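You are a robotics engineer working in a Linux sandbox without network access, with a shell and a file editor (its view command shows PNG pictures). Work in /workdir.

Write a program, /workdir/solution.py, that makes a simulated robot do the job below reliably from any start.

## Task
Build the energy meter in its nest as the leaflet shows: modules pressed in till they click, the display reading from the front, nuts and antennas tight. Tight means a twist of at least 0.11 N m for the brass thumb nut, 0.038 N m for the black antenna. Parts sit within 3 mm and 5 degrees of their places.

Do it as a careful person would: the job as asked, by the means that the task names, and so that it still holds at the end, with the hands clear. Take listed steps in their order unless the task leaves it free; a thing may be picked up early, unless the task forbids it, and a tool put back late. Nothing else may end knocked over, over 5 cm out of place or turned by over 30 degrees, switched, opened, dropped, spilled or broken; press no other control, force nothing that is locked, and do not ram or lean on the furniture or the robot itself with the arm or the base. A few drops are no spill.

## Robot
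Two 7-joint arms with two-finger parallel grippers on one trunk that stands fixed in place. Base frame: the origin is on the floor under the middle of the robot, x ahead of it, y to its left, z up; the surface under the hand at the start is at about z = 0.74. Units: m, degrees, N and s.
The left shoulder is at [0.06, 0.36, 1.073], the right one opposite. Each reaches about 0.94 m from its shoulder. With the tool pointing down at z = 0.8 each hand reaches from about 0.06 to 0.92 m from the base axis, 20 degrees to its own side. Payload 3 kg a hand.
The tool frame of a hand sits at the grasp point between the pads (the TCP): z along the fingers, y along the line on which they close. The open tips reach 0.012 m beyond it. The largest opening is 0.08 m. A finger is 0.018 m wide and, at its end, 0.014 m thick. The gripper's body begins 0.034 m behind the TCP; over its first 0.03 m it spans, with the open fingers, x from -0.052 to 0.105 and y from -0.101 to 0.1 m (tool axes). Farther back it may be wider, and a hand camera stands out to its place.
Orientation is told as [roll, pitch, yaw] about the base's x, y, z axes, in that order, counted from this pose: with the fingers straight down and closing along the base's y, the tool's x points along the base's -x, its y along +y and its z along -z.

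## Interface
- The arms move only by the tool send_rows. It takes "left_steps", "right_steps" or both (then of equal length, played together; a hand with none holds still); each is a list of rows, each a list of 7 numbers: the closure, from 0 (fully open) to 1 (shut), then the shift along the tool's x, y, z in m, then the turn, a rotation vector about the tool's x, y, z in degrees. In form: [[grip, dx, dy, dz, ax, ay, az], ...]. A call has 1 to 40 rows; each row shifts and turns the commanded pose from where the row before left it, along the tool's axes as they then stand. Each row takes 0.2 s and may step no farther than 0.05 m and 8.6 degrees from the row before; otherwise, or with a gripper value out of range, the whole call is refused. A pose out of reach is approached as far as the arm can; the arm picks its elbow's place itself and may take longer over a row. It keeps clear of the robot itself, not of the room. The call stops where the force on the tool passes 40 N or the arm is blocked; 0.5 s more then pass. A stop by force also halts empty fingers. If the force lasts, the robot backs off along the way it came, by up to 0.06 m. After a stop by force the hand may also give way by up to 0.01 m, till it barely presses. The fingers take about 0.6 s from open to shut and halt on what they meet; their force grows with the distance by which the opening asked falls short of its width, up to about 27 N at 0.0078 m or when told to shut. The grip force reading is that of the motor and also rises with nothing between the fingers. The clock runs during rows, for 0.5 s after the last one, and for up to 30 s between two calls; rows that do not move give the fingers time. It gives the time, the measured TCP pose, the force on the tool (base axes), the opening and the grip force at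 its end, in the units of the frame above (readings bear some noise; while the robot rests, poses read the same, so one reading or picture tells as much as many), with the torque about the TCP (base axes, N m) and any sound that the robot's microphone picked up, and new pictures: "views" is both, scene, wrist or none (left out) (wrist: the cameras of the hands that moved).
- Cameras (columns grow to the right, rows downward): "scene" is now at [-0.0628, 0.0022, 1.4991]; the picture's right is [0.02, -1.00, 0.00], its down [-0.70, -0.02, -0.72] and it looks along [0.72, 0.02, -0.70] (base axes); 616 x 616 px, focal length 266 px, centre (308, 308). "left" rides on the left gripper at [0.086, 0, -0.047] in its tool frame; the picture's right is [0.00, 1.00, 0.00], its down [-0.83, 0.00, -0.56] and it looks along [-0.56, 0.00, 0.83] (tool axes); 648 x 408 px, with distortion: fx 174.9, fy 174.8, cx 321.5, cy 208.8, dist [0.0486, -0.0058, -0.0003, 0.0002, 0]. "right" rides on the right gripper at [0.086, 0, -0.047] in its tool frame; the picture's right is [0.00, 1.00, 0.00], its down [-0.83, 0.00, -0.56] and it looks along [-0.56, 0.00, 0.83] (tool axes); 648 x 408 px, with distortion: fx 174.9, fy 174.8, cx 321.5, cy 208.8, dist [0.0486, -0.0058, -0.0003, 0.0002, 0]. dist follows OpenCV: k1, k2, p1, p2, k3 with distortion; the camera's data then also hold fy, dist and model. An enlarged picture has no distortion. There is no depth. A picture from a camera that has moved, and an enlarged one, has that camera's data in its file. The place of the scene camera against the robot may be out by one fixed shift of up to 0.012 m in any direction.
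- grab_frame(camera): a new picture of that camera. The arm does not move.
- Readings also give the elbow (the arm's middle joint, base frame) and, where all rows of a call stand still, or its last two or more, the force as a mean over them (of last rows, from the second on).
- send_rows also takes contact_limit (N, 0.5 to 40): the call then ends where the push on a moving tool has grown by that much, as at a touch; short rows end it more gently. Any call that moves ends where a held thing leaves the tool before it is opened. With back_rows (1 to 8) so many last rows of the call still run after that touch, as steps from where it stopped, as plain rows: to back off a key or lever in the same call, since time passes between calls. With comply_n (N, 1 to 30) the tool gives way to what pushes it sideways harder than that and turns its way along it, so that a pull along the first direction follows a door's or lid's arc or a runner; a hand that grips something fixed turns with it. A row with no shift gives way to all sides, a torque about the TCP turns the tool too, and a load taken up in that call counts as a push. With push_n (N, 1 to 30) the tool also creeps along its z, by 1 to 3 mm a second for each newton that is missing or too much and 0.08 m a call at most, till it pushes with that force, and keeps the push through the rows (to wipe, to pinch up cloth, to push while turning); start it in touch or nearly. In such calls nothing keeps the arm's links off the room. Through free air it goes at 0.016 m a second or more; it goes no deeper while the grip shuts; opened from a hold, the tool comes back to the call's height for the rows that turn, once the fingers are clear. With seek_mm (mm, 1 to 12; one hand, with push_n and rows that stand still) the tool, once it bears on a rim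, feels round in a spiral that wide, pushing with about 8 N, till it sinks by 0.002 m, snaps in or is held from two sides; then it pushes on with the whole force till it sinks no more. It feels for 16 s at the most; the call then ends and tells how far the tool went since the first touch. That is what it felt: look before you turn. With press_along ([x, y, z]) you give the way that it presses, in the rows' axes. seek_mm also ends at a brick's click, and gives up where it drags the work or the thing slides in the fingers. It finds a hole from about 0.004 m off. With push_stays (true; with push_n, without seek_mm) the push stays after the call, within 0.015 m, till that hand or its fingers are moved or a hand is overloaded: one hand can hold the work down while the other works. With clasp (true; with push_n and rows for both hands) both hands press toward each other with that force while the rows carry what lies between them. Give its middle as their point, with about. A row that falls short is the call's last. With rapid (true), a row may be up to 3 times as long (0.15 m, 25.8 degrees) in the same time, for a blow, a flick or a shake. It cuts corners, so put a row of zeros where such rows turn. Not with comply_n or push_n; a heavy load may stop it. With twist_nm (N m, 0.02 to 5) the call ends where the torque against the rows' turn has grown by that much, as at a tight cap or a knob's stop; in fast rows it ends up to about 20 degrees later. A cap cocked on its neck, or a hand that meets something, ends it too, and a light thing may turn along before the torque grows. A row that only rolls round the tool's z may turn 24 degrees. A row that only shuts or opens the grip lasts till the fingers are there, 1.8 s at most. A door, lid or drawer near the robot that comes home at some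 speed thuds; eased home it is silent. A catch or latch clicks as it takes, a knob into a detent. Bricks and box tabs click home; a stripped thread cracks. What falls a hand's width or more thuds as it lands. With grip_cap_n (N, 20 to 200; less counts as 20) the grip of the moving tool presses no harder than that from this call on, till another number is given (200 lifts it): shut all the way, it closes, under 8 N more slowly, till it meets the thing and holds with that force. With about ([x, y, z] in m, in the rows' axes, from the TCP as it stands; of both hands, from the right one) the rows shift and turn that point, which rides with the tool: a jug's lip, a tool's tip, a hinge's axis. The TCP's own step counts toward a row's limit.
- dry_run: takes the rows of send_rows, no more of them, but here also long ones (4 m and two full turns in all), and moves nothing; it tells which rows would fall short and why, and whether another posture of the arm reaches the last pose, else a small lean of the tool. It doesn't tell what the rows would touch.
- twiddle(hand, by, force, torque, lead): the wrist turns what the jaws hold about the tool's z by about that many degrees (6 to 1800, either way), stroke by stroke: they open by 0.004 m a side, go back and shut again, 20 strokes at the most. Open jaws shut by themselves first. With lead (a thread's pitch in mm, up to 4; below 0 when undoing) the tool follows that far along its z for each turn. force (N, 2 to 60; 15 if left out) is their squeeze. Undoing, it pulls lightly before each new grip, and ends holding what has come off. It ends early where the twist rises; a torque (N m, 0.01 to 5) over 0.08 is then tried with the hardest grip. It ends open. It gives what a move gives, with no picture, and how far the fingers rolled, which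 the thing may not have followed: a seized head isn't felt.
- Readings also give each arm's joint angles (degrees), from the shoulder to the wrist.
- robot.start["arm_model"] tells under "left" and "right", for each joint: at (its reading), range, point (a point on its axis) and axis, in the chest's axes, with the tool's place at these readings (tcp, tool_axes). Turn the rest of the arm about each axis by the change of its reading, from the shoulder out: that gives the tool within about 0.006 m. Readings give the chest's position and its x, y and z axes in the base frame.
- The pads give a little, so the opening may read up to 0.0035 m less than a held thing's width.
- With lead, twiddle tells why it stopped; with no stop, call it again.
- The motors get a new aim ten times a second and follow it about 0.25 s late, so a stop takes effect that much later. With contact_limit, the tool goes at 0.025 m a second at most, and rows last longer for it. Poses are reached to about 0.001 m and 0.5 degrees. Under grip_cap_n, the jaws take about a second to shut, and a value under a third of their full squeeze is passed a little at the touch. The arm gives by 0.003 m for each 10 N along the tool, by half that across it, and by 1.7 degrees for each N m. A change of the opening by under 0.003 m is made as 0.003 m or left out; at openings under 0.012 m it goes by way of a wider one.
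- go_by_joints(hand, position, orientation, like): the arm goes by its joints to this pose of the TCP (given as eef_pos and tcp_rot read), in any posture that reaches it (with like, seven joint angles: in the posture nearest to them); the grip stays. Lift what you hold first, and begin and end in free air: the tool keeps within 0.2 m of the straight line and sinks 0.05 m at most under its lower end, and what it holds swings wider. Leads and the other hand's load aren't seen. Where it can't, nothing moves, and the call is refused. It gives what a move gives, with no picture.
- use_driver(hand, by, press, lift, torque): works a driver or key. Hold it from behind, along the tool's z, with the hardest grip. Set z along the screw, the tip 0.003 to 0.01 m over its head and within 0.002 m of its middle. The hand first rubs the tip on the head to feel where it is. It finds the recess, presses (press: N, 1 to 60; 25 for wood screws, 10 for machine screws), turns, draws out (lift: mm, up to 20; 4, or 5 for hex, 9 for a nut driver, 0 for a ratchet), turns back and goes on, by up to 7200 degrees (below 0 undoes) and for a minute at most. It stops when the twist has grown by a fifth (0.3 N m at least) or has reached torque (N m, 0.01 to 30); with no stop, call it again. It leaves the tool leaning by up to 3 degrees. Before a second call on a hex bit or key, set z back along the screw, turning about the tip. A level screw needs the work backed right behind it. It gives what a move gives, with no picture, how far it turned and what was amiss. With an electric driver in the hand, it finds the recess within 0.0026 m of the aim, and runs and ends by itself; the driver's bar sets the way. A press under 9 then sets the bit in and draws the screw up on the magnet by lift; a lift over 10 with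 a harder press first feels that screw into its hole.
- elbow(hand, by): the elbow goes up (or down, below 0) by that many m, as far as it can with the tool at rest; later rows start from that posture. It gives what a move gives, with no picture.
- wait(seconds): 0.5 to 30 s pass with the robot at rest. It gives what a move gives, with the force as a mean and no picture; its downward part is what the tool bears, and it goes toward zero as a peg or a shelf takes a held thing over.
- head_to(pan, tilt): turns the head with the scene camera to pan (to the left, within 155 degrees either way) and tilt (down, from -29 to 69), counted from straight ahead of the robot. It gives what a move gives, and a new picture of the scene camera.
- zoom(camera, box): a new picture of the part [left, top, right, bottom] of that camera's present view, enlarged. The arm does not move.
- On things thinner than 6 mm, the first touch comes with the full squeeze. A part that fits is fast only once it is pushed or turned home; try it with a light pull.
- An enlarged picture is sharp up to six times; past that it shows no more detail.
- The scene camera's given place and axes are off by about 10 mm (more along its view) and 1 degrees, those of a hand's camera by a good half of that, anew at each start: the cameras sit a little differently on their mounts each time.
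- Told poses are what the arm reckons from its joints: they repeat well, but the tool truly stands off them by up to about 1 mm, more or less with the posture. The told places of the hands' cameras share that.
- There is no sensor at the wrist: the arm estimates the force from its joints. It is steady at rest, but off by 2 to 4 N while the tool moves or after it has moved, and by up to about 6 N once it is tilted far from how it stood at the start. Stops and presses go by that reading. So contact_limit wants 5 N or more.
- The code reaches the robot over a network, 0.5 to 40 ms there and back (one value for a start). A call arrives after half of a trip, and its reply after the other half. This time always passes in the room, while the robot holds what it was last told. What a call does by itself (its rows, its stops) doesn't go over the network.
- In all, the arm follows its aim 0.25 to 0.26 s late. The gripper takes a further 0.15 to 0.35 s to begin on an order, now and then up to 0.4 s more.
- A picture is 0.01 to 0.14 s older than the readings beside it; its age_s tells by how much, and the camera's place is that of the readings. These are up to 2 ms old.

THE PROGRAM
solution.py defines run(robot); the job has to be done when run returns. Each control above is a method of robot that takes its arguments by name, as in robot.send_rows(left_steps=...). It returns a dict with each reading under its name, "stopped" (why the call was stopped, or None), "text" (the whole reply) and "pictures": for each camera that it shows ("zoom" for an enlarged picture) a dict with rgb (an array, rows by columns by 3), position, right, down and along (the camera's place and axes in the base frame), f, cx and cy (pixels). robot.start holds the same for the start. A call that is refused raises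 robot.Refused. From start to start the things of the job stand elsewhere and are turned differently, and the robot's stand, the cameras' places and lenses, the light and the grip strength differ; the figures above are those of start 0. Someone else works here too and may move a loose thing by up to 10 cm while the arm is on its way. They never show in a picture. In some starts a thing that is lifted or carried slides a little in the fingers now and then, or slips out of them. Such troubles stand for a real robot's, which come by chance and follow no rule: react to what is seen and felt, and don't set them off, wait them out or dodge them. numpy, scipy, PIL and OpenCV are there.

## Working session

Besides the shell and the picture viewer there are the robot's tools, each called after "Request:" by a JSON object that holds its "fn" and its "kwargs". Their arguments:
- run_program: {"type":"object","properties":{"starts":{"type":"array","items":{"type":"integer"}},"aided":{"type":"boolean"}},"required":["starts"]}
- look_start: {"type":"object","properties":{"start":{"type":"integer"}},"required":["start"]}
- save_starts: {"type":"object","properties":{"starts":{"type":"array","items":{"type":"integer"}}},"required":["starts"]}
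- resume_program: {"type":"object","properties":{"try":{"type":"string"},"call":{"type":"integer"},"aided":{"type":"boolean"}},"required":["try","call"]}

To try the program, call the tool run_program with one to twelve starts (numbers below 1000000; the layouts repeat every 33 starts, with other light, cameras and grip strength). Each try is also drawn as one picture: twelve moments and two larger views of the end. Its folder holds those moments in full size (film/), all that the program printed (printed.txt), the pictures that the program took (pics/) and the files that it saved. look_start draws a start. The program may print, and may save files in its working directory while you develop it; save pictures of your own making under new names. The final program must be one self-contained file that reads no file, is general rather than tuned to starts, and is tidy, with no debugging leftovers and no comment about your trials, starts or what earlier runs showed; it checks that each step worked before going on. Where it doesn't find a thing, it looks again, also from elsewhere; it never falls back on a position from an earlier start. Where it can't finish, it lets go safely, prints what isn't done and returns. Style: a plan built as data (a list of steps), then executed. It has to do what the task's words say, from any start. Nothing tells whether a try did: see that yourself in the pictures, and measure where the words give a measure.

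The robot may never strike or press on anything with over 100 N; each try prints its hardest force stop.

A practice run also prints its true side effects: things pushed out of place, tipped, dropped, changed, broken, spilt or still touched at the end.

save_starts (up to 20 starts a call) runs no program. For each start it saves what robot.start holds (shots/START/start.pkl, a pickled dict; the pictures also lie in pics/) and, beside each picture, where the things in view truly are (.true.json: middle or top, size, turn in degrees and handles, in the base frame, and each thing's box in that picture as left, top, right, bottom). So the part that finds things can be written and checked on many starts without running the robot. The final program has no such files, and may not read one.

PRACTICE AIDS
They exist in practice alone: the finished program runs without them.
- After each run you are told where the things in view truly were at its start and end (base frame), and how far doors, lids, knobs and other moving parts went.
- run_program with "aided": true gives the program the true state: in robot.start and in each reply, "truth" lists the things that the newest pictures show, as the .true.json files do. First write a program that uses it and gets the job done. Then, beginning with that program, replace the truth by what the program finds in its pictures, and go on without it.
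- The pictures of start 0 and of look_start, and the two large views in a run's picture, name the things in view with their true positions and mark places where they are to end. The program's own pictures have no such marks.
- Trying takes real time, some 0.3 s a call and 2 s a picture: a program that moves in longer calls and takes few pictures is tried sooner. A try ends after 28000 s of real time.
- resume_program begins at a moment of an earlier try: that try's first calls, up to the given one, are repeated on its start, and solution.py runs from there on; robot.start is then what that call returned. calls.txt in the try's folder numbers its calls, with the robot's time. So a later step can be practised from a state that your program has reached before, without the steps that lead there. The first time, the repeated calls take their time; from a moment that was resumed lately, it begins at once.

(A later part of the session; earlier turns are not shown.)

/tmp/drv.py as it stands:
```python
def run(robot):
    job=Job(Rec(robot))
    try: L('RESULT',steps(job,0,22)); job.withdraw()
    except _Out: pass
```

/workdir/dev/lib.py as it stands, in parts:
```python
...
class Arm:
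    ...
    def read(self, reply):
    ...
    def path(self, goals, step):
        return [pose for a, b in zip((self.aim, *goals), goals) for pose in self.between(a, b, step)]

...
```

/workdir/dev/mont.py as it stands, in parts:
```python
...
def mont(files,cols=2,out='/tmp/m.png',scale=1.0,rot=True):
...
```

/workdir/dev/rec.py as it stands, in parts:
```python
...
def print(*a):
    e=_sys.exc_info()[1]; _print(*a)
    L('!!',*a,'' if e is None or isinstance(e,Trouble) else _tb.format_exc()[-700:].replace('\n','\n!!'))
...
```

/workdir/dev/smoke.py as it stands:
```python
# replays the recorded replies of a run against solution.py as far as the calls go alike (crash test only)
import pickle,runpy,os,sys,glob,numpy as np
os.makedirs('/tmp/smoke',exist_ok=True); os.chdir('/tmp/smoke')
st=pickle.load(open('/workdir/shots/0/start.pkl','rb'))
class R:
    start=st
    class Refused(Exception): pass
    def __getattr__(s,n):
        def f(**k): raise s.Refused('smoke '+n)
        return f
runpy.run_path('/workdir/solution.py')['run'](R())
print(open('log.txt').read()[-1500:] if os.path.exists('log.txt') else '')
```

View /workdir/runs/025_start31/film.png

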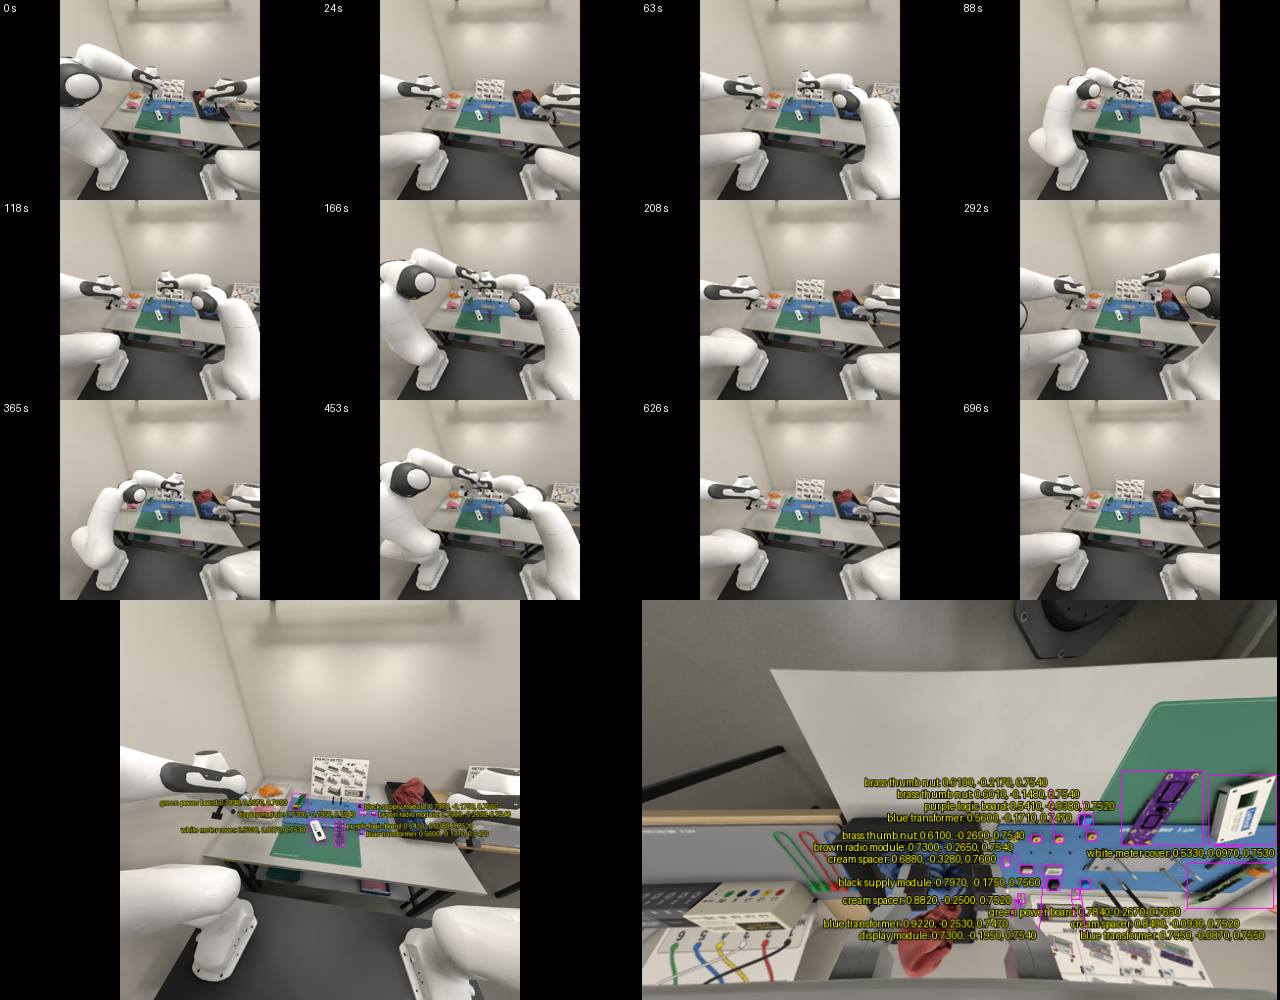

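```bash
cd /workdir/dev; ls ../runs/025_start31/pics | head -40; cat > /tmp/a.py <<'E'
from ov import *
import glob
fs=sorted(glob.glob('/workdir/runs/025_start31/pics/*zoom*.png'))
print(len(fs),fs[:12])
mont([cv2.imread(f) for f in (fs[2],fs[3],fs[7],fs[10])],2,rot=False)
E
./p /tmp/a.py;  grep -n 'blocked\|elbow\|by_joints' ../runs/025_start31/log.txt | cut -c1-200
```

```text
000_left.json
000_left.png
000_right.json
000_right.png
000_scene.json
000_scene.png
004_zoom.json
004_zoom.png
008_zoom.json
008_zoom.png
014_zoom.json
014_zoom.png
018_zoom.json
018_zoom.png
020_zoom.json
020_zoom.png
021_zoom.json
021_zoom.png
026_zoom.json
026_zoom.png
031_zoom.json
031_zoom.png
035_zoom.json
035_zoom.png
040_zoom.json
040_zoom.png
048_zoom.json
048_zoom.png
056_zoom.json
056_zoom.png
059_zoom.json
059_zoom.png
066_zoom.json
066_zoom.png
069_zoom.json
069_zoom.png
072_zoom.json
072_zoom.png
073_zoom.json
073_zoom.png
132 ['/workdir/runs/025_start31/pics/004_zoom.png', '/workdir/runs/025_start31/pics/008_zoom.png', '/workdir/runs/025_start31/pics/014_zoom.png', '/workdir/runs/025_start31/pics/018_zoom.png', '/workdir/runs/025_start31/pics/020_zoom.png', '/workdir/runs/025_start31/pics/021_zoom.png', '/workdir/runs/025_start31/pics/026_zoom.png', '/workdir/runs/025_start31/pics/031_zoom.png', '/workdir/runs/025_start31/pics/035_zoom.png', '/workdir/runs/025_start31/pics/040_zoom.png', '/workdir/runs/025_start31/pics/048_zoom.png', '/workdir/runs/025_start31/pics/056_zoom.png']
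16:  37   58s    . elbow left [-10.2, -29.5, -5.7, 159.2, -3.3, 50.2, -12.9]
31:  80  142s    . elbow left [-4.5, -29.8, -11.6, 158.9, -7.4, 50.7, -9.8]
46: 123  225s    . elbow left [3.4, -30.9, -19.8, 158.7, -12.8, 51.5, -5.7]
61: 166  307s    . elbow left [9.9, -32.3, -26.5, 158.5, -17.4, 52.3, -2.1]
68: 197  378s    . elbow left [31.1, 44.2, 5.8, 70.6, -4.2, 65.3, -72.8]
77: 210  393s    . elbow left [2.4, -31.1, -18.6, 158.8, -12.2, 51.6, -6.0]
82: 237  444s    . elbow left [15.5, 29.9, 16.4, 85.0, -8.8, 66.5, -56.4]
93: 254  462s    . elbow left [-5.8, -29.9, -10.3, 159.2, -6.7, 50.5, -10.7]
94: 257  466s    . elbow right [38.6, 46.4, -8.5, 67.2, 6.7, 66.7, -60.1]
109: 298  517s    . elbow left [-6.4, -29.7, -9.4, 158.9, -6.2, 50.7, -10.6]
114: 325  557s    . elbow left [10.4, 30.8, 23.0, 85.1, -12.4, 66.6, -54.5]
117: 330  561s    . elbow left [27.8, 44.7, 11.0, 70.3, -8.5, 65.9, -70.8]
126: 343  576s    . elbow left [8.7, -31.9, -25.3, 158.4, -16.5, 52.2, -2.7]
127: 346  580s    . elbow right [42.6, 47.1, -14.8, 67.0, 11.8, 67.4, -62.2]
132: 371  619s    . elbow left [19.3, 29.3, 11.5, 85.4, -6.1, 65.9, -58.3]
143: 388  636s    . elbow left [2.6, -30.8, -18.9, 158.6, -12.4, 51.5, -6.2]
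144: 391  641s    . elbow right [40.0, 46.6, -10.6, 67.4, 7.9, 66.7, -60.3]
159: 432  719s    . elbow left [-5.9, -29.8, -10.0, 159.0, -6.5, 50.6, -10.5]
161: 439  735s    . send_rows {} [391.9 444.9 993.3] F [-0.5, 1.6, -1.0] gap 24.4 the left forearm leant on something, up to 163 N|hardest press of base, trunk or arm so far: 163 N|stops so far: 1|sto
162: 439  735s !! take bearings: the left arm was stopped: stopped in row 1 (left hand): the arm was blocked; the commanded pose is now the measured one 
163: 440  736s    . wait the left forearm leant on something, up to 21 N|hardest press of base, trunk or arm so far: 163 N|stops so far: 2|stopped (left hand): the arm was blocked (forearm on somethin
165: 442  738s    . send_rows {} [396.9 434.3 992.3] F [0.3, 0.9, -0.2] gap 24.4 the left forearm leant on something, up to 46 N|hardest press of base, trunk or arm so far: 163 N|stops so far: 3|stopp
166: 442  738s !! take bearings: the left arm was stopped: stopped in row 3 (left hand): the arm was blocked; the commanded pose is now the measured one 
187: 467  789s    . elbow left [163.4, -48.4, -114.6, 82.7, -44.2, 77.1, -39.0]
197: 476  802s    . go_by_joints {'hand': 'left', 'position': [0.52, 0.2, 1.05], 'orientation': [0, 0, 0], 'like': [19, -10, 0, 133, 0, 55, 19]} [ 520.4  199.8 1049.5] F [-0.7, 0.3, 1.6] gap 24.2 hard
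213: 491  826s    . elbow left [1.7, -30.9, -18.0, 159.0, -11.9, 51.3, -6.5]
215: 494  832s    . elbow right [42.2, 47.0, -14.2, 66.7, 11.3, 67.5, -61.9]
236: 519  880s    . elbow left [16.7, 29.7, 14.9, 85.2, -7.9, 66.2, -57.3]
255: 536  903s    . elbow left [-5.6, -29.8, -10.5, 159.0, -6.9, 50.5, -10.3]
257: 539  909s    . elbow right [38.9, 46.6, -9.0, 67.0, 6.8, 66.9, -59.9]
263: 544  918s    . elbow right [4.9, -31.2, -21.4, 158.6, -13.8, 51.8, -5.0]
```

View /tmp/m.png

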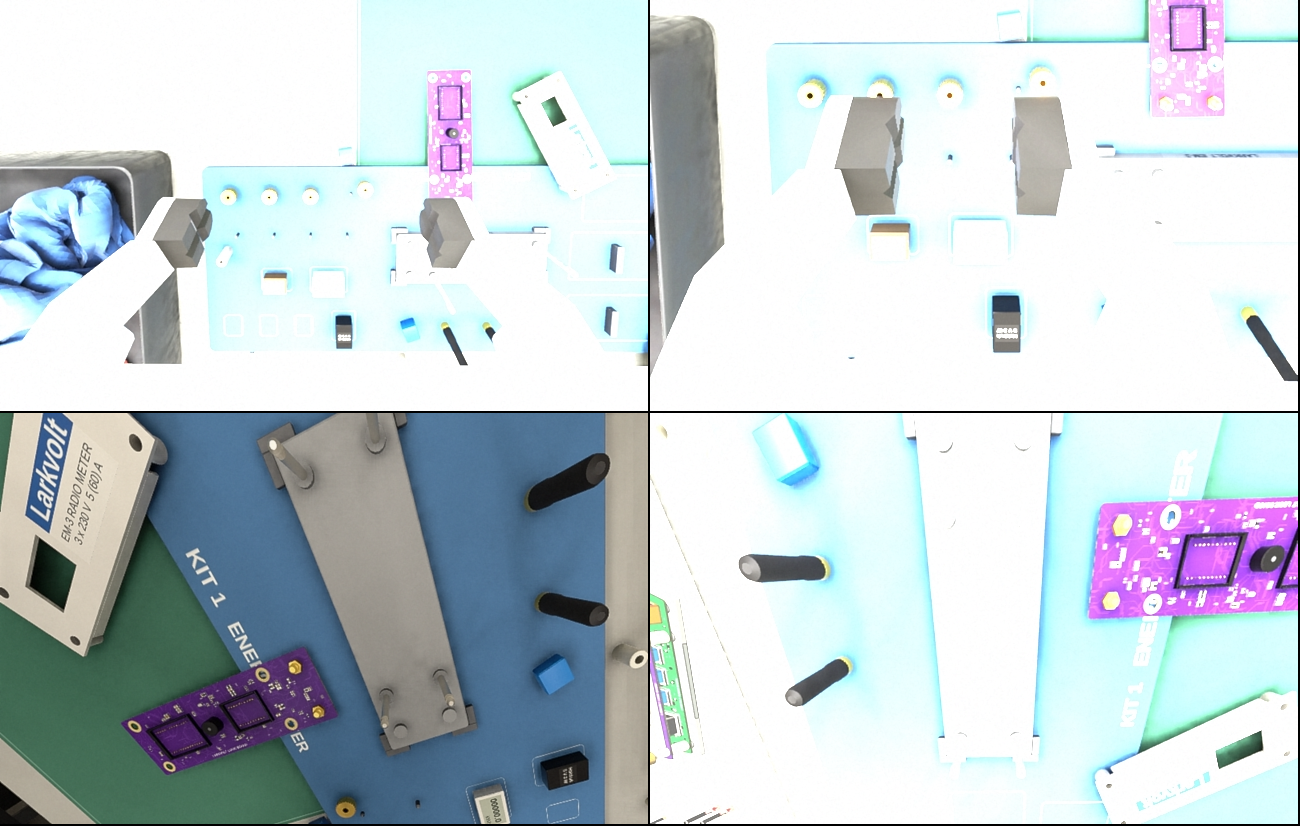

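```bash
cd /workdir/dev; cat > /tmp/a.py <<'E'
from ov import *
import glob,json
d='/workdir/runs/025_start31/pics/'
mont([cv2.imread(d+f) for f in ('000_left.png','000_right.png','000_scene.png')],3,rot=False)
print(open(d+'000_right.json').read()); print(open(d+'014_zoom.json').read())
for f in sorted(glob.glob(d+'*.png'))[:60]:
    im=cv2.imread(f); print(f[-12:],im.mean().round(),(im>250).mean().round(2),end=' | ')
print()
for r in sorted(glob.glob('/workdir/runs/02[2-5]_start*')):
    fs=sorted(glob.glob(r+'/pics/*.png'))
    if len(fs)<8: continue
    print(r[-11:],[int(cv2.imread(r+f'/pics/000_{c}.png').mean()) for c in ('left','right','scene') if os.path.exists(r+f'/pics/000_{c}.png')],[(int(cv2.imread(f).mean()),float((cv2.imread(f)>250).mean().round(2))) for f in (fs[3],fs[5],fs[8])])
E
./p /tmp/a.py
```

```text
{"position": [0.4134, -0.3818, 1.0338], "right": [-0.0015, 1.0, -0.0001], "down": [0.827, 0.0013, 0.5622], "along": [0.5622, 0.0007, -0.827], "f": 174.9, "cx": 321.5, "cy": 208.8, "fy": 174.8, "dist": [0.0486, -0.0058, -0.0003, 0.0002, 0], "model": "radial", "age_s": 0.032}
{"position": [0.4691, -0.2003, 1.083], "right": [-0.0002, 1.0, 0.0017], "down": [0.9971, -0.0, 0.0758], "along": [0.0758, 0.0017, -0.9971], "f": 267.9, "cx": 324.1, "cy": 104.9, "age_s": 0.032}
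000_left.png 124.0 0.0 | 00_right.png 242.0 0.84 | 00_scene.png 148.0 0.01 | 004_zoom.png 127.0 0.0 | 008_zoom.png 126.0 0.0 | 014_zoom.png 238.0 0.75 | 018_zoom.png 238.0 0.78 | 020_zoom.png 151.0 0.01 | 021_zoom.png 138.0 0.0 | 026_zoom.png 126.0 0.0 | 031_zoom.png 116.0 0.0 | 035_zoom.png 108.0 0.0 | 040_zoom.png 100.0 0.0 | 048_zoom.png 238.0 0.72 | 056_zoom.png 111.0 0.0 | 059_zoom.png 111.0 0.0 | 066_zoom.png 239.0 0.78 | 069_zoom.png 233.0 0.71 | 072_zoom.png 151.0 0.01 | 073_zoom.png 138.0 0.0 | 078_zoom.png 120.0 0.0 | 082_zoom.png 115.0 0.0 | 087_zoom.png 104.0 0.0 | 092_zoom.png 115.0 0.0 | 100_zoom.png 238.0 0.72 | 107_zoom.png 113.0 0.0 | 110_zoom.png 112.0 0.0 | 117_zoom.png 238.0 0.75 | 120_zoom.png 234.0 0.73 | 123_zoom.png 151.0 0.01 | 124_zoom.png 138.0 0.0 | 128_zoom.png 129.0 0.0 | 133_zoom.png 103.0 0.0 | 137_zoom.png 112.0 0.0 | 142_zoom.png 105.0 0.0 | 150_zoom.png 239.0 0.73 | 157_zoom.png 110.0 0.0 | 160_zoom.png 106.0 0.0 | 166_zoom.png 240.0 0.79 | 169_zoom.png 228.0 0.67 | 172_zoom.png 151.0 0.01 | 173_zoom.png 138.0 0.0 | 177_zoom.png 114.0 0.0 | 182_zoom.png 113.0 0.0 | 186_zoom.png 116.0 0.0 | 190_zoom.png 109.0 0.0 | 198_zoom.png 238.0 0.72 | 205_zoom.png 112.0 0.0 | 208_zoom.png 105.0 0.0 | 214_zoom.png 234.0 0.73 | 217_zoom.png 230.0 0.68 | 219_zoom.png 151.0 0.01 | 220_zoom.png 138.0 0.0 | 225_zoom.png 131.0 0.0 | 230_zoom.png 119.0 0.0 | 234_zoom.png 119.0 0.0 | 239_zoom.png 110.0 0.0 | 246_zoom.png 236.0 0.7 | 253_zoom.png 119.0 0.0 | 256_zoom.png 103.0 0.0 | 
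/022_start0 [120, 143, 159] [(118, 0.0), (145, 0.01), (145, 0.02)]
/022_start1 [127, 124, 138] [(141, 0.0), (116, 0.0), (141, 0.01)]
/022_start2 [125, 134, 122] [(122, 0.0), (153, 0.02), (126, 0.0)]
/022_start4 [158, 129, 159] [(147, 0.01), (128, 0.01), (167, 0.11)]
/022_start5 [131, 136, 128] [(124, 0.0), (131, 0.0), (131, 0.0)]
/022_start6 [131, 149, 137] [(110, 0.0), (135, 0.0), (130, 0.0)]
/022_start7 [141, 110, 116] [(125, 0.0), (105, 0.0), (124, 0.0)]
/022_start8 [130, 113, 148] [(141, 0.0), (102, 0.0), (132, 0.0)]
/023_start0 [120, 143, 159] [(118, 0.0), (145, 0.01), (145, 0.02)]
/023_start1 [127, 124, 138] [(142, 0.0), (116, 0.0), (141, 0.01)]
023_start10 [134, 131, 149] [(111, 0.0), (126, 0.0), (133, 0.0)]
023_start12 [126, 134, 150] [(125, 0.0), (143, 0.01), (138, 0.0)]
023_start13 [133, 121, 147] [(125, 0.0), (115, 0.0), (133, 0.0)]
/023_start2 [125, 134, 122] [(123, 0.0), (153, 0.02), (126, 0.0)]
/023_start3 [123, 132, 138] [(121, 0.0), (124, 0.0), (139, 0.0)]
/023_start4 [158, 129, 159] [(147, 0.01), (129, 0.01), (167, 0.11)]
/023_start5 [131, 136, 128] [(124, 0.0), (131, 0.0), (131, 0.0)]
/023_start6 [131, 149, 137] [(110, 0.0), (135, 0.0), (130, 0.0)]
/023_start7 [141, 110, 116] [(125, 0.0), (105, 0.0), (124, 0.0)]
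/023_start9 [152, 127, 133] [(134, 0.0), (120, 0.0), (135, 0.0)]
/024_start0 [120, 143, 159] [(118, 0.0), (145, 0.01), (145, 0.02)]
024_start10 [134, 131, 149] [(111, 0.0), (126, 0.0), (134, 0.0)]
024_start11 [112, 109, 133] [(104, 0.0), (120, 0.0), (131, 0.0)]
024_start12 [126, 134, 150] [(125, 0.0), (143, 0.01), (138, 0.0)]
024_start13 [133, 121, 147] [(125, 0.0), (115, 0.0), (133, 0.0)]
024_start14 [146, 135, 120] [(119, 0.0), (129, 0.0), (124, 0.0)]
024_start15 [130, 124, 126] [(132, 0.0), (109, 0.0), (116, 0.0)]
024_start16 [108, 107, 128] [(111, 0.0), (111, 0.0), (111, 0.0)]
024_start17 [133, 131, 166] [(138, 0.01), (119, 0.0), (155, 0.05)]
024_start18 [104, 113, 138] [(116, 0.0), (113, 0.0), (131, 0.0)]
024_start19 [154, 122, 124] [(140, 0.01), (112, 0.0), (123, 0.0)]
/024_start2 [125, 134, 122] [(123, 0.0), (153, 0.02), (126, 0.0)]
025_start20 [127, 111, 128] [(118, 0.0), (109, 0.0), (126, 0.0)]
025_start21 [121, 115, 129] [(117, 0.0), (114, 0.0), (124, 0.0)]
025_start22 [170, 141, 146] [(152, 0.03), (142, 0.02), (162, 0.07)]
025_start23 [137, 117, 128] [(123, 0.0), (131, 0.0), (138, 0.01)]
025_start24 [125, 122, 119] [(133, 0.01), (117, 0.0), (123, 0.0)]
025_start25 [117, 122, 145] [(120, 0.0), (112, 0.0), (153, 0.05)]
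025_start26 [136, 127, 131] [(122, 0.0), (122, 0.0), (131, 0.0)]
025_start27 [118, 111, 127] [(118, 0.0), (116, 0.0), (127, 0.0)]
025_start28 [156, 139, 147] [(174, 0.06), (139, 0.0), (161, 0.07)]
025_start29 [133, 130, 142] [(130, 0.0), (134, 0.0), (139, 0.0)]
025_start30 [120, 118, 133] [(123, 0.0), (124, 0.0), (129, 0.0)]
025_start31 [124, 242, 148] [(127, 0.0), (238, 0.75), (137, 0.0)]
```

View /tmp/m.png

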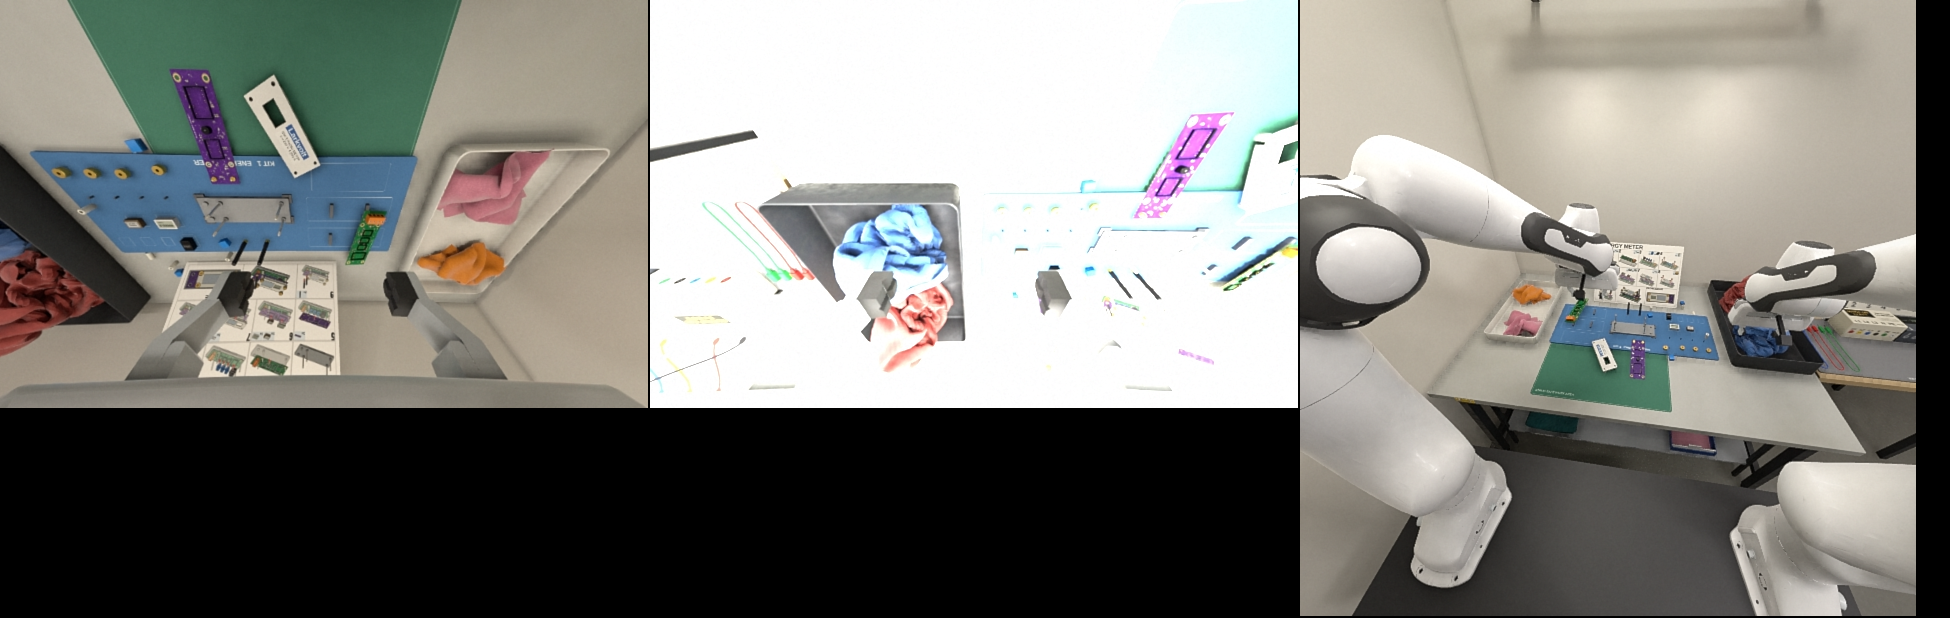

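```bash
cd /workdir/dev; ls; wc -l src/*; cat build.sh all.sh res.sh
```

```text
all.sh
ba.py
ba0.pkl
ba2.py
ba_tmp.pkl
base0.py
build.sh
calls.py
d_all.py
d_cal.py
d_collect.py
d_el.py
d_exp.py
d_first.py
d_mix.py
d_reach.py
d_res.py
dv.py
e1.py
e2.py
e3.py
ed.py
ef.py
fq.pkl
geo.py
jn.py
lay.py
lg
lib.py
lq
m1.py
m2.py
m3.py
m4.py
m5.py
m6.py
m7.py
m8.py
m9.py
mont.py
ov.py
p
rec.py
res.sh
smoke.py
src
src_023
src_024
st.py
t_aside.py
t_bf.py
t_bias.py
t_cal.py
t_cal2.py
t_close.py
t_col.py
t_cor.py
t_cv.py
t_flip.py
t_free.py
t_hn.py
t_hold.py
t_j.py
t_lf.py
t_loc.py
t_locb.py
t_mark.py
t_mk.py
t_pair.py
t_pair2.py
t_pl.py
t_pl2.py
t_plan.py
t_prof.py
t_ref.py
t_rk.py
t_sh.py
t_slip.py
t_slips.py
t_sp.py
t_survey.py
t_sv.py
t_sv2.py
t_sz.py
t_sz2.py
t_time.py
t_tri.py
t_truth.py
t_w.py
   105 src/10_frames.py
    52 src/15_solids.py
   261 src/20_pictures.py
   273 src/30_arm.py
   172 src/40_parts.py
    75 src/45_bench.py
   256 src/50_finding.py
   188 src/60_planning.py
   290 src/70_workplace.py
   419 src/80_job.py
  2091 total
#!/bin/bash
# usage: build.sh [driver.py]  -> /workdir/solution.py and dev/lib.py
cd /workdir/dev; cat src/*.py > lib.py
if [ -n "$1" ]; then cat lib.py rec.py "$1" | sed "s/@END@/$(( $(date +%s) + 60*${MIN:-80} ))/" > ../solution.py; else cp lib.py ../solution.py; fi
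python3 -m py_compile ../solution.py && rm -rf ../__pycache__
#!/bin/bash
# all.sh J MIN [driver]: whole tries up to step J that end MIN minutes from now
cd /workdir/dev; sed "s/@J@/$1/" ${3:-d_all.py} > /tmp/drv.py; MIN=$2 ./build.sh /tmp/drv.py; timeout 40 python3 smoke.py 2>&1 | grep -v '^!!\| !! \|smoke' | tail -5; date
#!/bin/bash
# res.sh RUN I J [driver]: build a program that resumes at step I of RUN and stops before J
cd /workdir/dev; sed "s/@RUN@/$1/; s/@I@/$2/g; s/@J@/$3/" ${4:-d_res.py} > /tmp/drv.py; ./build.sh /tmp/drv.py; grep "SNAP $2 " ../runs/$1/log.txt
```

```bash
cd /workdir/dev; cat src/10_*.py src/15_*.py src/20_*.py
```

```text
import itertools
from dataclasses import dataclass, field, replace
from functools import cache, cached_property

import cv2
import numpy as np
from scipy import ndimage
from scipy.optimize import least_squares
from scipy.spatial.transform import Rotation


class Trouble(Exception):
    """A step did not go as planned; it may be tried again."""


class Failure(Exception):
    """A step went wrong in a way that trying again would not mend."""


# ---------------------------------------------------------------- frames

def shift(x=0.0, y=0.0, z=0.0):
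    pose = np.eye(4)
    pose[:3, 3] = x, y, z
    return pose


def spin(vector):
    """The turn about a rotation vector given in degrees."""
    pose = np.eye(4)
    pose[:3, :3] = cv2.Rodrigues(np.radians(np.asarray(vector, float)))[0]
    return pose


def turn(axis, degrees):
    return spin(np.eye(3)["xyz".index(axis)] * degrees)


def inv(pose):
    out = np.eye(4)
    out[:3, :3] = pose[:3, :3].T
    out[:3, 3] = -pose[:3, :3].T @ pose[:3, 3]
    return out


def apply(pose, points):
    return np.asarray(points, float) @ pose[:3, :3].T + pose[:3, 3]


def spots(x, y, z):
    """The points with all combinations of these coordinates."""
    return np.array(list(itertools.product(*(np.atleast_1d(v) for v in (x, y, z)))), float)


def raised(pose, height):
    return shift(0, 0, height) @ pose


def unit(vector):
    return vector / (np.sqrt((vector * vector).sum(-1, keepdims=True)) + 1e-12)


def wrap(degrees, period=360.0):
    return (degrees + period / 2) % period - period / 2


def rotvec(pose):
    return np.degrees(Rotation.from_matrix(pose[:3, :3]).as_rotvec())


def apart(a, b):
    """Distance and angle between two poses."""
    return np.linalg.norm(a[:3, 3] - b[:3, 3]), np.linalg.norm(rotvec(inv(a) @ b))


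def angle(u, v):
    return np.degrees(np.arccos(np.clip(unit(np.asarray(u, float)) @ unit(np.asarray(v, float)), -1, 1)))


def heading(pose):
    return np.degrees(np.arctan2(pose[1, 0], pose[0, 0]))


def nudged(pose, x, axes=np.eye(4)):
    """The pose shifted by x[:3] and turned about its origin by x[3:], both along the given axes."""
    out = spin(axes[:3, :3] @ x[3:6]) @ pose
    out[:3, 3] = pose[:3, 3] + axes[:3, :3] @ x[:3]
    return out


UP = np.array([0.0, 0.0, 1.0])
DOWN = np.diag([-1.0, 1.0, -1.0, 1.0])


def tool_pose(at, yaw=0.0, pitch=0.0, roll=0.0):
    """A pose of the tool; a positive pitch lifts its camera side."""
    return shift(*at) @ turn("z", yaw) @ DOWN @ turn("y", pitch) @ turn("x", roll)


def tool_angles(pose):
    """Yaw, pitch and roll as tool_pose takes them."""
    yaw, pitch, roll = Rotation.from_matrix(DOWN[:3, :3] @ pose[:3, :3]).as_euler("ZYX", degrees=True)
    return np.array([-yaw, pitch, roll])


# ---------------------------------------------------------------- solids
# A box is a 4 x 4 matrix that maps the cube from -1 to 1 onto it; a solid is an array of boxes.

FAR = 30.0


def box(x, y, z):
    """A box from its three ranges; a single number stands for as much to either side."""
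    low, high = np.array([r if np.ndim(r) else (-r, r) for r in (x, y, z)], float).T
    return shift(*(low + high) / 2) @ np.diag([*(high - low) / 2, 1])


def corners(solid):
    cube = np.array(list(itertools.product((-1, 1), (-1, 1), (-1, 1), (1,))))
    return (np.reshape(solid, (-1, 4, 4)) @ cube.T).transpose(0, 2, 1).reshape(-1, 4)[:, :3]


def clearance(solids, obstacles):
    """For each of the solids, how far it stays from the obstacles at least; zero or less where they meet."""
    if len(solids) > 1000:
        return np.concatenate([clearance(some, obstacles) for some in np.array_split(solids, 2)])
    reach, extent = np.abs(solids[..., :3, :3]).sum(-1), np.abs(obstacles[:, :3, :3]).sum(-1)
    low, high = (solids[..., :3, 3] - reach).min((0, 1), initial=np.inf), (solids[..., :3, 3] + reach).max((0, 1), initial=-np.inf)
    near = np.all((obstacles[:, :3, 3] + extent > low - FAR) & (obstacles[:, :3, 3] - extent < high + FAR), axis=1)
    obstacles, extent = obstacles[near], extent[near]
    loose = (np.abs(solids[:, :, None, :3, 3] - obstacles[:, :3, 3]) - reach[:, :, None] - extent).max(-1)
    i, j, k = np.nonzero(loose < FAR)
    a, b = solids[i, j, :3], obstacles[k, :3]
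    u, v = unit(a[..., :3].transpose(0, 2, 1)), unit(b[..., :3].transpose(0, 2, 1))
    axes = np.concatenate([u, v, unit(np.cross(u[:, :, None], v[:, None]).reshape(-1, 9, 3))], 1)
    gaps = np.abs(axes @ (a - b)[..., 3:])[..., 0] - np.abs(axes @ a[..., :3]).sum(-1) - np.abs(axes @ b[..., :3]).sum(-1)
    out = np.full(len(solids), FAR)
    np.minimum.at(out, i, gaps.max(1, initial=-FAR))
    return out


def free_room(places, obstacles):
    """How much room there is round each of some places on the table, up to five times FAR."""
    return sum(np.maximum(clearance(np.array([[shift(*place) @ box(half, half, (2, 40))] for place in places]), obstacles), 0)
               for half in FAR * np.arange(5) + 0.1)


def hidden(points, eye, solid):
    """Which of the points the solid hides from the eye."""
    into = np.linalg.inv(solid)[:, :3]
    start = (into @ np.r_[eye, 1])[:, :, None]
    way = into[..., :3] @ (points - eye).T + 1e-9
    a, b = (-1 - start) / way, (1 - start) / way
    enter, leave = np.minimum(a, b).max(1), np.maximum(a, b).min(1)
    return ((enter < leave) & (enter < 1 - 1 / np.linalg.norm(points - eye, axis=1)) & (leave > 0)).any(0)


# ---------------------------------------------------------------- edges of shapes
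# Edges are arrays of samples; each row holds a point and the edge's direction there.

def line(a, b, count=10, margin=0.1):
    a, b = np.asarray(a, float), np.asarray(b, float)
    out = np.empty((count, 6))
    out[:, :3] = a + (b - a) * (margin + (1 - 2 * margin) * np.arange(count)[:, None] / (count - 1))
    out[:, 3:] = unit(b - a)
    return out


def arc(centre, radius, count=16, middle=0.0, half=np.pi):
    a = middle + half * ((np.arange(count) + 0.5) * 2 / count - 1)
    cos, sin, zero = np.cos(a), np.sin(a), 0 * a
    return np.array([radius * cos, radius * sin, zero, -sin, cos, zero]).T + [*centre, 0, 0, 0]


def rim(centre, radius, eye, near, count=10, half=1.3):
    """The part of a level circle that lies toward the eye, or away from it."""
    toward = np.arctan2(eye[1] - centre[1], eye[0] - centre[0])
    return arc(centre, radius, count, toward + (0 if near else np.pi), half)


def flanks(centre, radius, low, high, eye, count=8):
    """The two outlines of an upright cylinder."""
    toward = np.arctan2(eye[1] - centre[1], eye[0] - centre[0])
    distance = np.hypot(eye[0] - centre[0], eye[1] - centre[1])
    if distance < 2 * radius:
        return np.empty((0, 6))
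    feet = [(centre[0] + radius * np.cos(a), centre[1] + radius * np.sin(a))
            for a in toward + np.arccos(radius / distance) * np.array([-1, 1])]
    return np.vstack([line((*foot, low), (*foot, high), count) for foot in feet])


def oblong(centre, half_x, half_y, count=10, margin=0.12):
    ends = np.asarray(centre, float) + np.array([[-1, -1, 0], [1, -1, 0], [1, 1, 0], [-1, 1, 0]]) * [half_x, half_y, 0]
    return np.vstack([line(ends[i - 1], ends[i], count, margin) for i in range(4)])


def walls(centre, half, low, high, eye, inside=False, count=8):
    """The outline of four upright walls, seen from outside them or through their opening."""
    out = []
    for axis, side in itertools.product((0, 1), (-1, 1)):
        facing = side * (eye[axis] - centre[axis]) > half[axis]
        middle = np.array([*centre, high if facing == inside else low], float)
        middle[axis] += side * half[axis]
        along = np.eye(3)[1 - axis] * half[1 - axis]
        out.append(line(middle - along, middle + along, count, 0.22))
    return np.vstack(out)


def block(centre, half, eye, rounding=0.5, count=8):
    """The outline of a block with rounded edges, and more sparsely the edges within that outline."""
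    out, eye, half = [np.empty((0, 6))], eye - centre, np.asarray(half, float)
    for k, s, t in itertools.product(range(3), (-1, 1), (-1, 1)):
        i, j = (k + 1) % 3, (k + 2) % 3
        u, v = s * eye[i] - half[i], t * eye[j] - half[j]
        if max(u, v) > 0:
            inner = min(u, v) > 0
            outward = unit(np.array([1.0, 1.0]) if inner else np.abs([v, u]))
            ends = np.zeros((2, 3))
            ends[:, [i, j]] = (half[[i, j]] - rounding * (1 - outward)) * [s, t]
            ends[:, k] = -half[k], half[k]
            out.append(line(*(ends + centre), count // 2 if inner else count, 0.16))
    return np.vstack(out)


def bevelled(half, eye, bevel=0.65, rounding=1.2):
    """The edges of a block about the origin whose upright edges are rounded and whose top and bottom are bevelled."""
    half, out = np.asarray(half, float), []
    for i, side, end in itertools.product((0, 1), (-1, 1), (-1, 1)):
        u, v = side * eye[i] - half[i], end * eye[2] - half[2]
        for (across, up), facing in (((bevel, 0), v), ((0, bevel), u)):
            if max(facing, u + v) > 0:
                middle = np.eye(3)[i] * side * (half[i] - across) + UP * end * (half[2] - up)
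                along = np.eye(3)[1 - i] * half[1 - i]
                out.append(line(middle - along, middle + along, 4 if min(facing, u + v) > 0 else 8, 0.2))
    for signs in spots((-1, 1), (-1, 1), 0):
        u, v, _ = signs * eye - half
        if u * v < 0:
            foot = signs * (half - rounding * (1 - unit(np.abs([v, u, 0]))))
            out.append(line(foot - UP * half[2], foot + UP * half[2], 8, 0.16))
    return np.vstack(out)


def tube(radius, bore, half, eye, rounding=0.3):
    """The edges of an upright tube about the origin."""
    out = [flanks((0, 0), radius, -half, half, eye)]
    for side in (-1, 1):
        end = (0, 0, side * (half - rounding / 2))
        if side * eye[2] > half + 0.2 * np.hypot(*eye[:2]):
            out += [arc(end, radius - rounding / 2, 20), arc((0, 0, side * half), bore, 14)]
        elif np.hypot(*eye[:2]) > 2 * radius:
            out.append(rim(end, radius - rounding / 2, eye, near=True))
    return np.vstack(out)


def lathed(barrels, rings, eye):
    """The edges in view of an upright turned shape: each barrel has a radius, a bottom and a top, each ring a radius and a height."""
    edges = np.vstack([*(flanks((0, 0), radius, low, high, eye, int(2 + (high - low) / 2)) for radius, low, high in barrels),
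                       *(arc((0, 0, z), radius, int(8 + 1.5 * radius)) for radius, z in rings)])
    x, y, z = (edges[:, None, :3] + unit(eye - edges[:, None, :3]) * np.array([1, 2, 4, 8, 14])[:, None]).T
    return edges[~np.any([(np.hypot(x, y) < radius - 0.3) & (z > low + 0.1) & (z < high - 0.1) for radius, low, high in barrels], axis=(0, 1))]


def placed(pose, edges):
    return np.hstack([apply(pose, edges[:, :3]), edges[:, 3:] @ pose[:3, :3].T])


# ---------------------------------------------------------------- pictures

DIRECTIONS = 8


@dataclass
class View:
    """A picture with its camera's pose, the solid that may hide things in it, and the tool's pose for a hand's camera."""
    rgb: np.ndarray
    pose: np.ndarray
    f: float
    centre: np.ndarray
    screen: np.ndarray = field(default_factory=lambda: np.empty((0, 4, 4)))
    tool: np.ndarray = None

    @property
    def eye(self):
        return self.pose[:3, 3]

    @cached_property
    def tones(self):
        return cv2.GaussianBlur(np.sqrt(self.rgb * 255), (0, 0), 0.8)

    @cached_property
    def edge_maps(self):
        """For each direction, how clearly an edge runs across it at each pixel or right beside it, from 0 to 1."""
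        dx, dy = (cv2.Sobel(self.tones, -1, *order, scale=1 / 8) for order in ((1, 0), (0, 1)))
        xx, xy, yy = (dx * dx).sum(2), (dx * dy).sum(2), (dy * dy).sum(2)
        energy = xx + yy + 1e-6
        strength = energy / (energy + 0.02 + 4 * np.median(energy))
        return np.array([cv2.GaussianBlur(strength * ((np.cos(a) ** 2 * xx + np.sin(2 * a) * xy + np.sin(a) ** 2 * yy) / energy) ** 4,
                                          (0, 0), 0.5) for a in np.arange(DIRECTIONS) * np.pi / DIRECTIONS], np.float32)

    def pixels(self, points):
        q = (np.asarray(points, float) - self.eye) @ self.pose[:3, :3]
        return self.centre + self.f * q[..., :2] / np.maximum(q[..., 2:], 1.0)

    def rays(self, pixels):
        flat = (np.asarray(pixels, float) - self.centre) / self.f
        return np.concatenate([flat, np.ones_like(flat[..., :1])], -1) @ self.pose[:3, :3].T

    def at_height(self, pixels, z):
        rays = self.rays(pixels)
        return self.eye + rays * ((z - self.eye[2]) / np.minimum(rays[..., 2], -1e-3))[..., None]

    def shows(self, points):
        pixels = self.pixels(points)
        inside = np.all((pixels >= 3) & (pixels < np.array(self.rgb.shape[1::-1]) - 4), axis=-1)
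        return inside & ~hidden(points, self.eye, self.screen)

    def scale(self, point):
        """Pixels for each millimetre at a point."""
        return self.f / max((point - self.eye) @ self.pose[:3, 2], 20.0)

    def aimed_at(self, point, half, grain):
        """The picture as a camera in the same place would take it of the point: half mm round it, grain mm to a pixel."""
        along = unit(point - self.eye)
        right = unit(np.cross(self.pose[:3, 1], along))
        pose = self.pose.copy()
        pose[:3, :3] = np.array([right, np.cross(along, right), along]).T
        size = int(half / grain)
        out = View(None, pose, np.linalg.norm(point - self.eye) / grain, np.full(2, float(size)), self.screen, self.tool)
        grid = np.stack(np.meshgrid(*2 * [np.arange(2 * size + 1)]), -1)
        shrink = self.scale(point) * grain
        rgb = cv2.GaussianBlur(self.rgb, (0, 0), 0.4 * shrink) if shrink > 2 else self.rgb
        out.rgb = sample(rgb, self.pixels(self.eye + 100 * out.rays(grid)))
        return out


def sample(image, pixels):
    grid = np.asarray(pixels, np.float32)
    count = grid.size // 2
    rows = np.resize(grid, (count // 256 + 1, 256, 2))
    values = cv2.remap(image, rows, None, cv2.INTER_LINEAR, borderMode=cv2.BORDER_REPLICATE)
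    return values.reshape(rows.size // 2, -1)[:count].reshape(grid.shape[:-1] + image.shape[2:])


def edge_normals(view, edges):
    pixels = view.pixels(edges[:, :3])
    along = unit(view.pixels(edges[:, :3] + 0.01 * edges[:, 3:]) - pixels)
    return pixels, along[:, ::-1] * [1, -1]


def direction_bins(normals):
    return np.rint(np.arctan2(normals[:, 1], normals[:, 0]) * DIRECTIONS / np.pi).astype(int) % DIRECTIONS


def edge_support(view, edges, poses, blur=3.0):
    """For each of the poses, how strongly the blurred picture's edges run along the edges if they are placed so."""
    tones, out = cv2.GaussianBlur(view.tones, (0, 0), blur), []
    for some in np.array_split(poses, len(poses) // 100 + 1):
        pixels, normals = edge_normals(view, np.vstack([placed(pose, edges) for pose in some]))
        slope = np.linalg.norm(sample(tones, pixels + blur * normals) - sample(tones, pixels - blur * normals), axis=1)
        out.append(np.minimum(slope, 3.0).reshape(len(some), -1).sum(1))
    return np.concatenate(out)


def find_edges(tones, pixels, normals, reach):
    """How far along its normal each sample finds an edge in the picture, and whether it does."""
    steps = np.arange(-np.ceil(reach) - 1, np.ceil(reach) + 1.01, 0.5)
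    across = pixels[:, None] + steps[None, :, None] * normals[:, None]
    beside = normals[:, None, ::-1] * [-1.5, 1.5]
    profile = sum(sample(tones, across + k * beside) for k in (-1, 0, 1)) / 3
    slope = np.linalg.norm(profile[:, 2:] - profile[:, :-2], axis=2)
    steps = steps[2:-2]
    peak = (slope[:, 1:-1] >= slope[:, 2:]) & (slope[:, 1:-1] > slope[:, :-2])
    score = peak * np.minimum(slope[:, 1:-1], 1.0 + 0.3 * slope[:, 1:-1]) * np.exp(-(steps / reach) ** 2)
    best, row = score.argmax(1), np.arange(len(score))
    a, b, c = (slope[row, best + k] for k in range(3))
    return steps[best] + 0.25 * (a - c) / np.minimum(a - 2 * b + c, -1e-6), score.max(1) > 0.1


@dataclass
class Fit:
    """A pose, and the share of its edges that the pictures bear out."""
    pose: np.ndarray
    share: float


def fit_pose(views, edges_in, prior, spread, reaches, axes=np.eye(4), start=None, play=0.001):
    """Fit a thing's pose so that its edges lie on the edges in the pictures.

    edges_in(view, pose) gives the edges in the thing's own frame. spread says how far the pose may be from
    the prior, in mm and degrees along the axes; reaches says how far, in mm, each round looks for the edges;
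    play says how far, in mm, each picture may show the thing off its true place.
    """
    spread, slips = np.r_[spread, np.full(3 * len(views), play)], np.zeros((len(views), 3))
    pose, frame = prior if start is None else start, axes[:3, :3]
    for reach in reaches:
        rows, looked = [], 0
        for view, slip, own in zip(views, slips, np.eye(len(views))):
            edges = placed(shift(*slip) @ pose, edges_in(view, pose))
            window = float(np.clip(reach * view.scale(edges[:, :3].mean(0)), 1.5, 30))
            edges = edges[view.shows(edges[:, :3])]
            points, (pixels, normals) = edges[:, :3], edge_normals(view, edges)
            offsets, found = find_edges(view.tones, pixels, normals, window)
            push = np.stack([((view.pixels(points + 1e-3 * e) - pixels) * normals).sum(1) / 1e-3 for e in np.eye(3)], 1)
            twist = np.radians(np.cross(points - pose[:3, 3], push))
            rows.append(np.c_[push @ frame, twist @ frame, np.kron(own, push), offsets, np.full(len(points), window)][found])
            looked += len(points)
        rows, step = np.vstack(rows), np.zeros(len(spread))
        slope, miss, window = rows[:, :-2], rows[:, -2], rows[:, -1]
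        off = np.r_[(pose[:3, 3] - prior[:3, 3]) @ frame, rotvec(pose @ inv(prior)) @ frame, slips.ravel()]
        for narrowing in np.geomspace(0.6, 0.25, 6):
            width = narrowing * window
            weight = 1 / (1 + ((miss - slope @ step) / width) ** 2) ** 2 / np.maximum(1.0, width) ** 2 / 4
            normal = slope.T @ (slope * weight[:, None]) + np.diag(spread ** -2)
            step = np.linalg.solve(normal, slope.T @ (weight * miss) - off / spread ** 2)
        pose, slips = nudged(pose, step, axes), slips + step[6:].reshape(-1, 3)
    return Fit(pose, np.sum(np.abs(miss - slope @ step) < 0.6 * window) / max(looked, 16))
```

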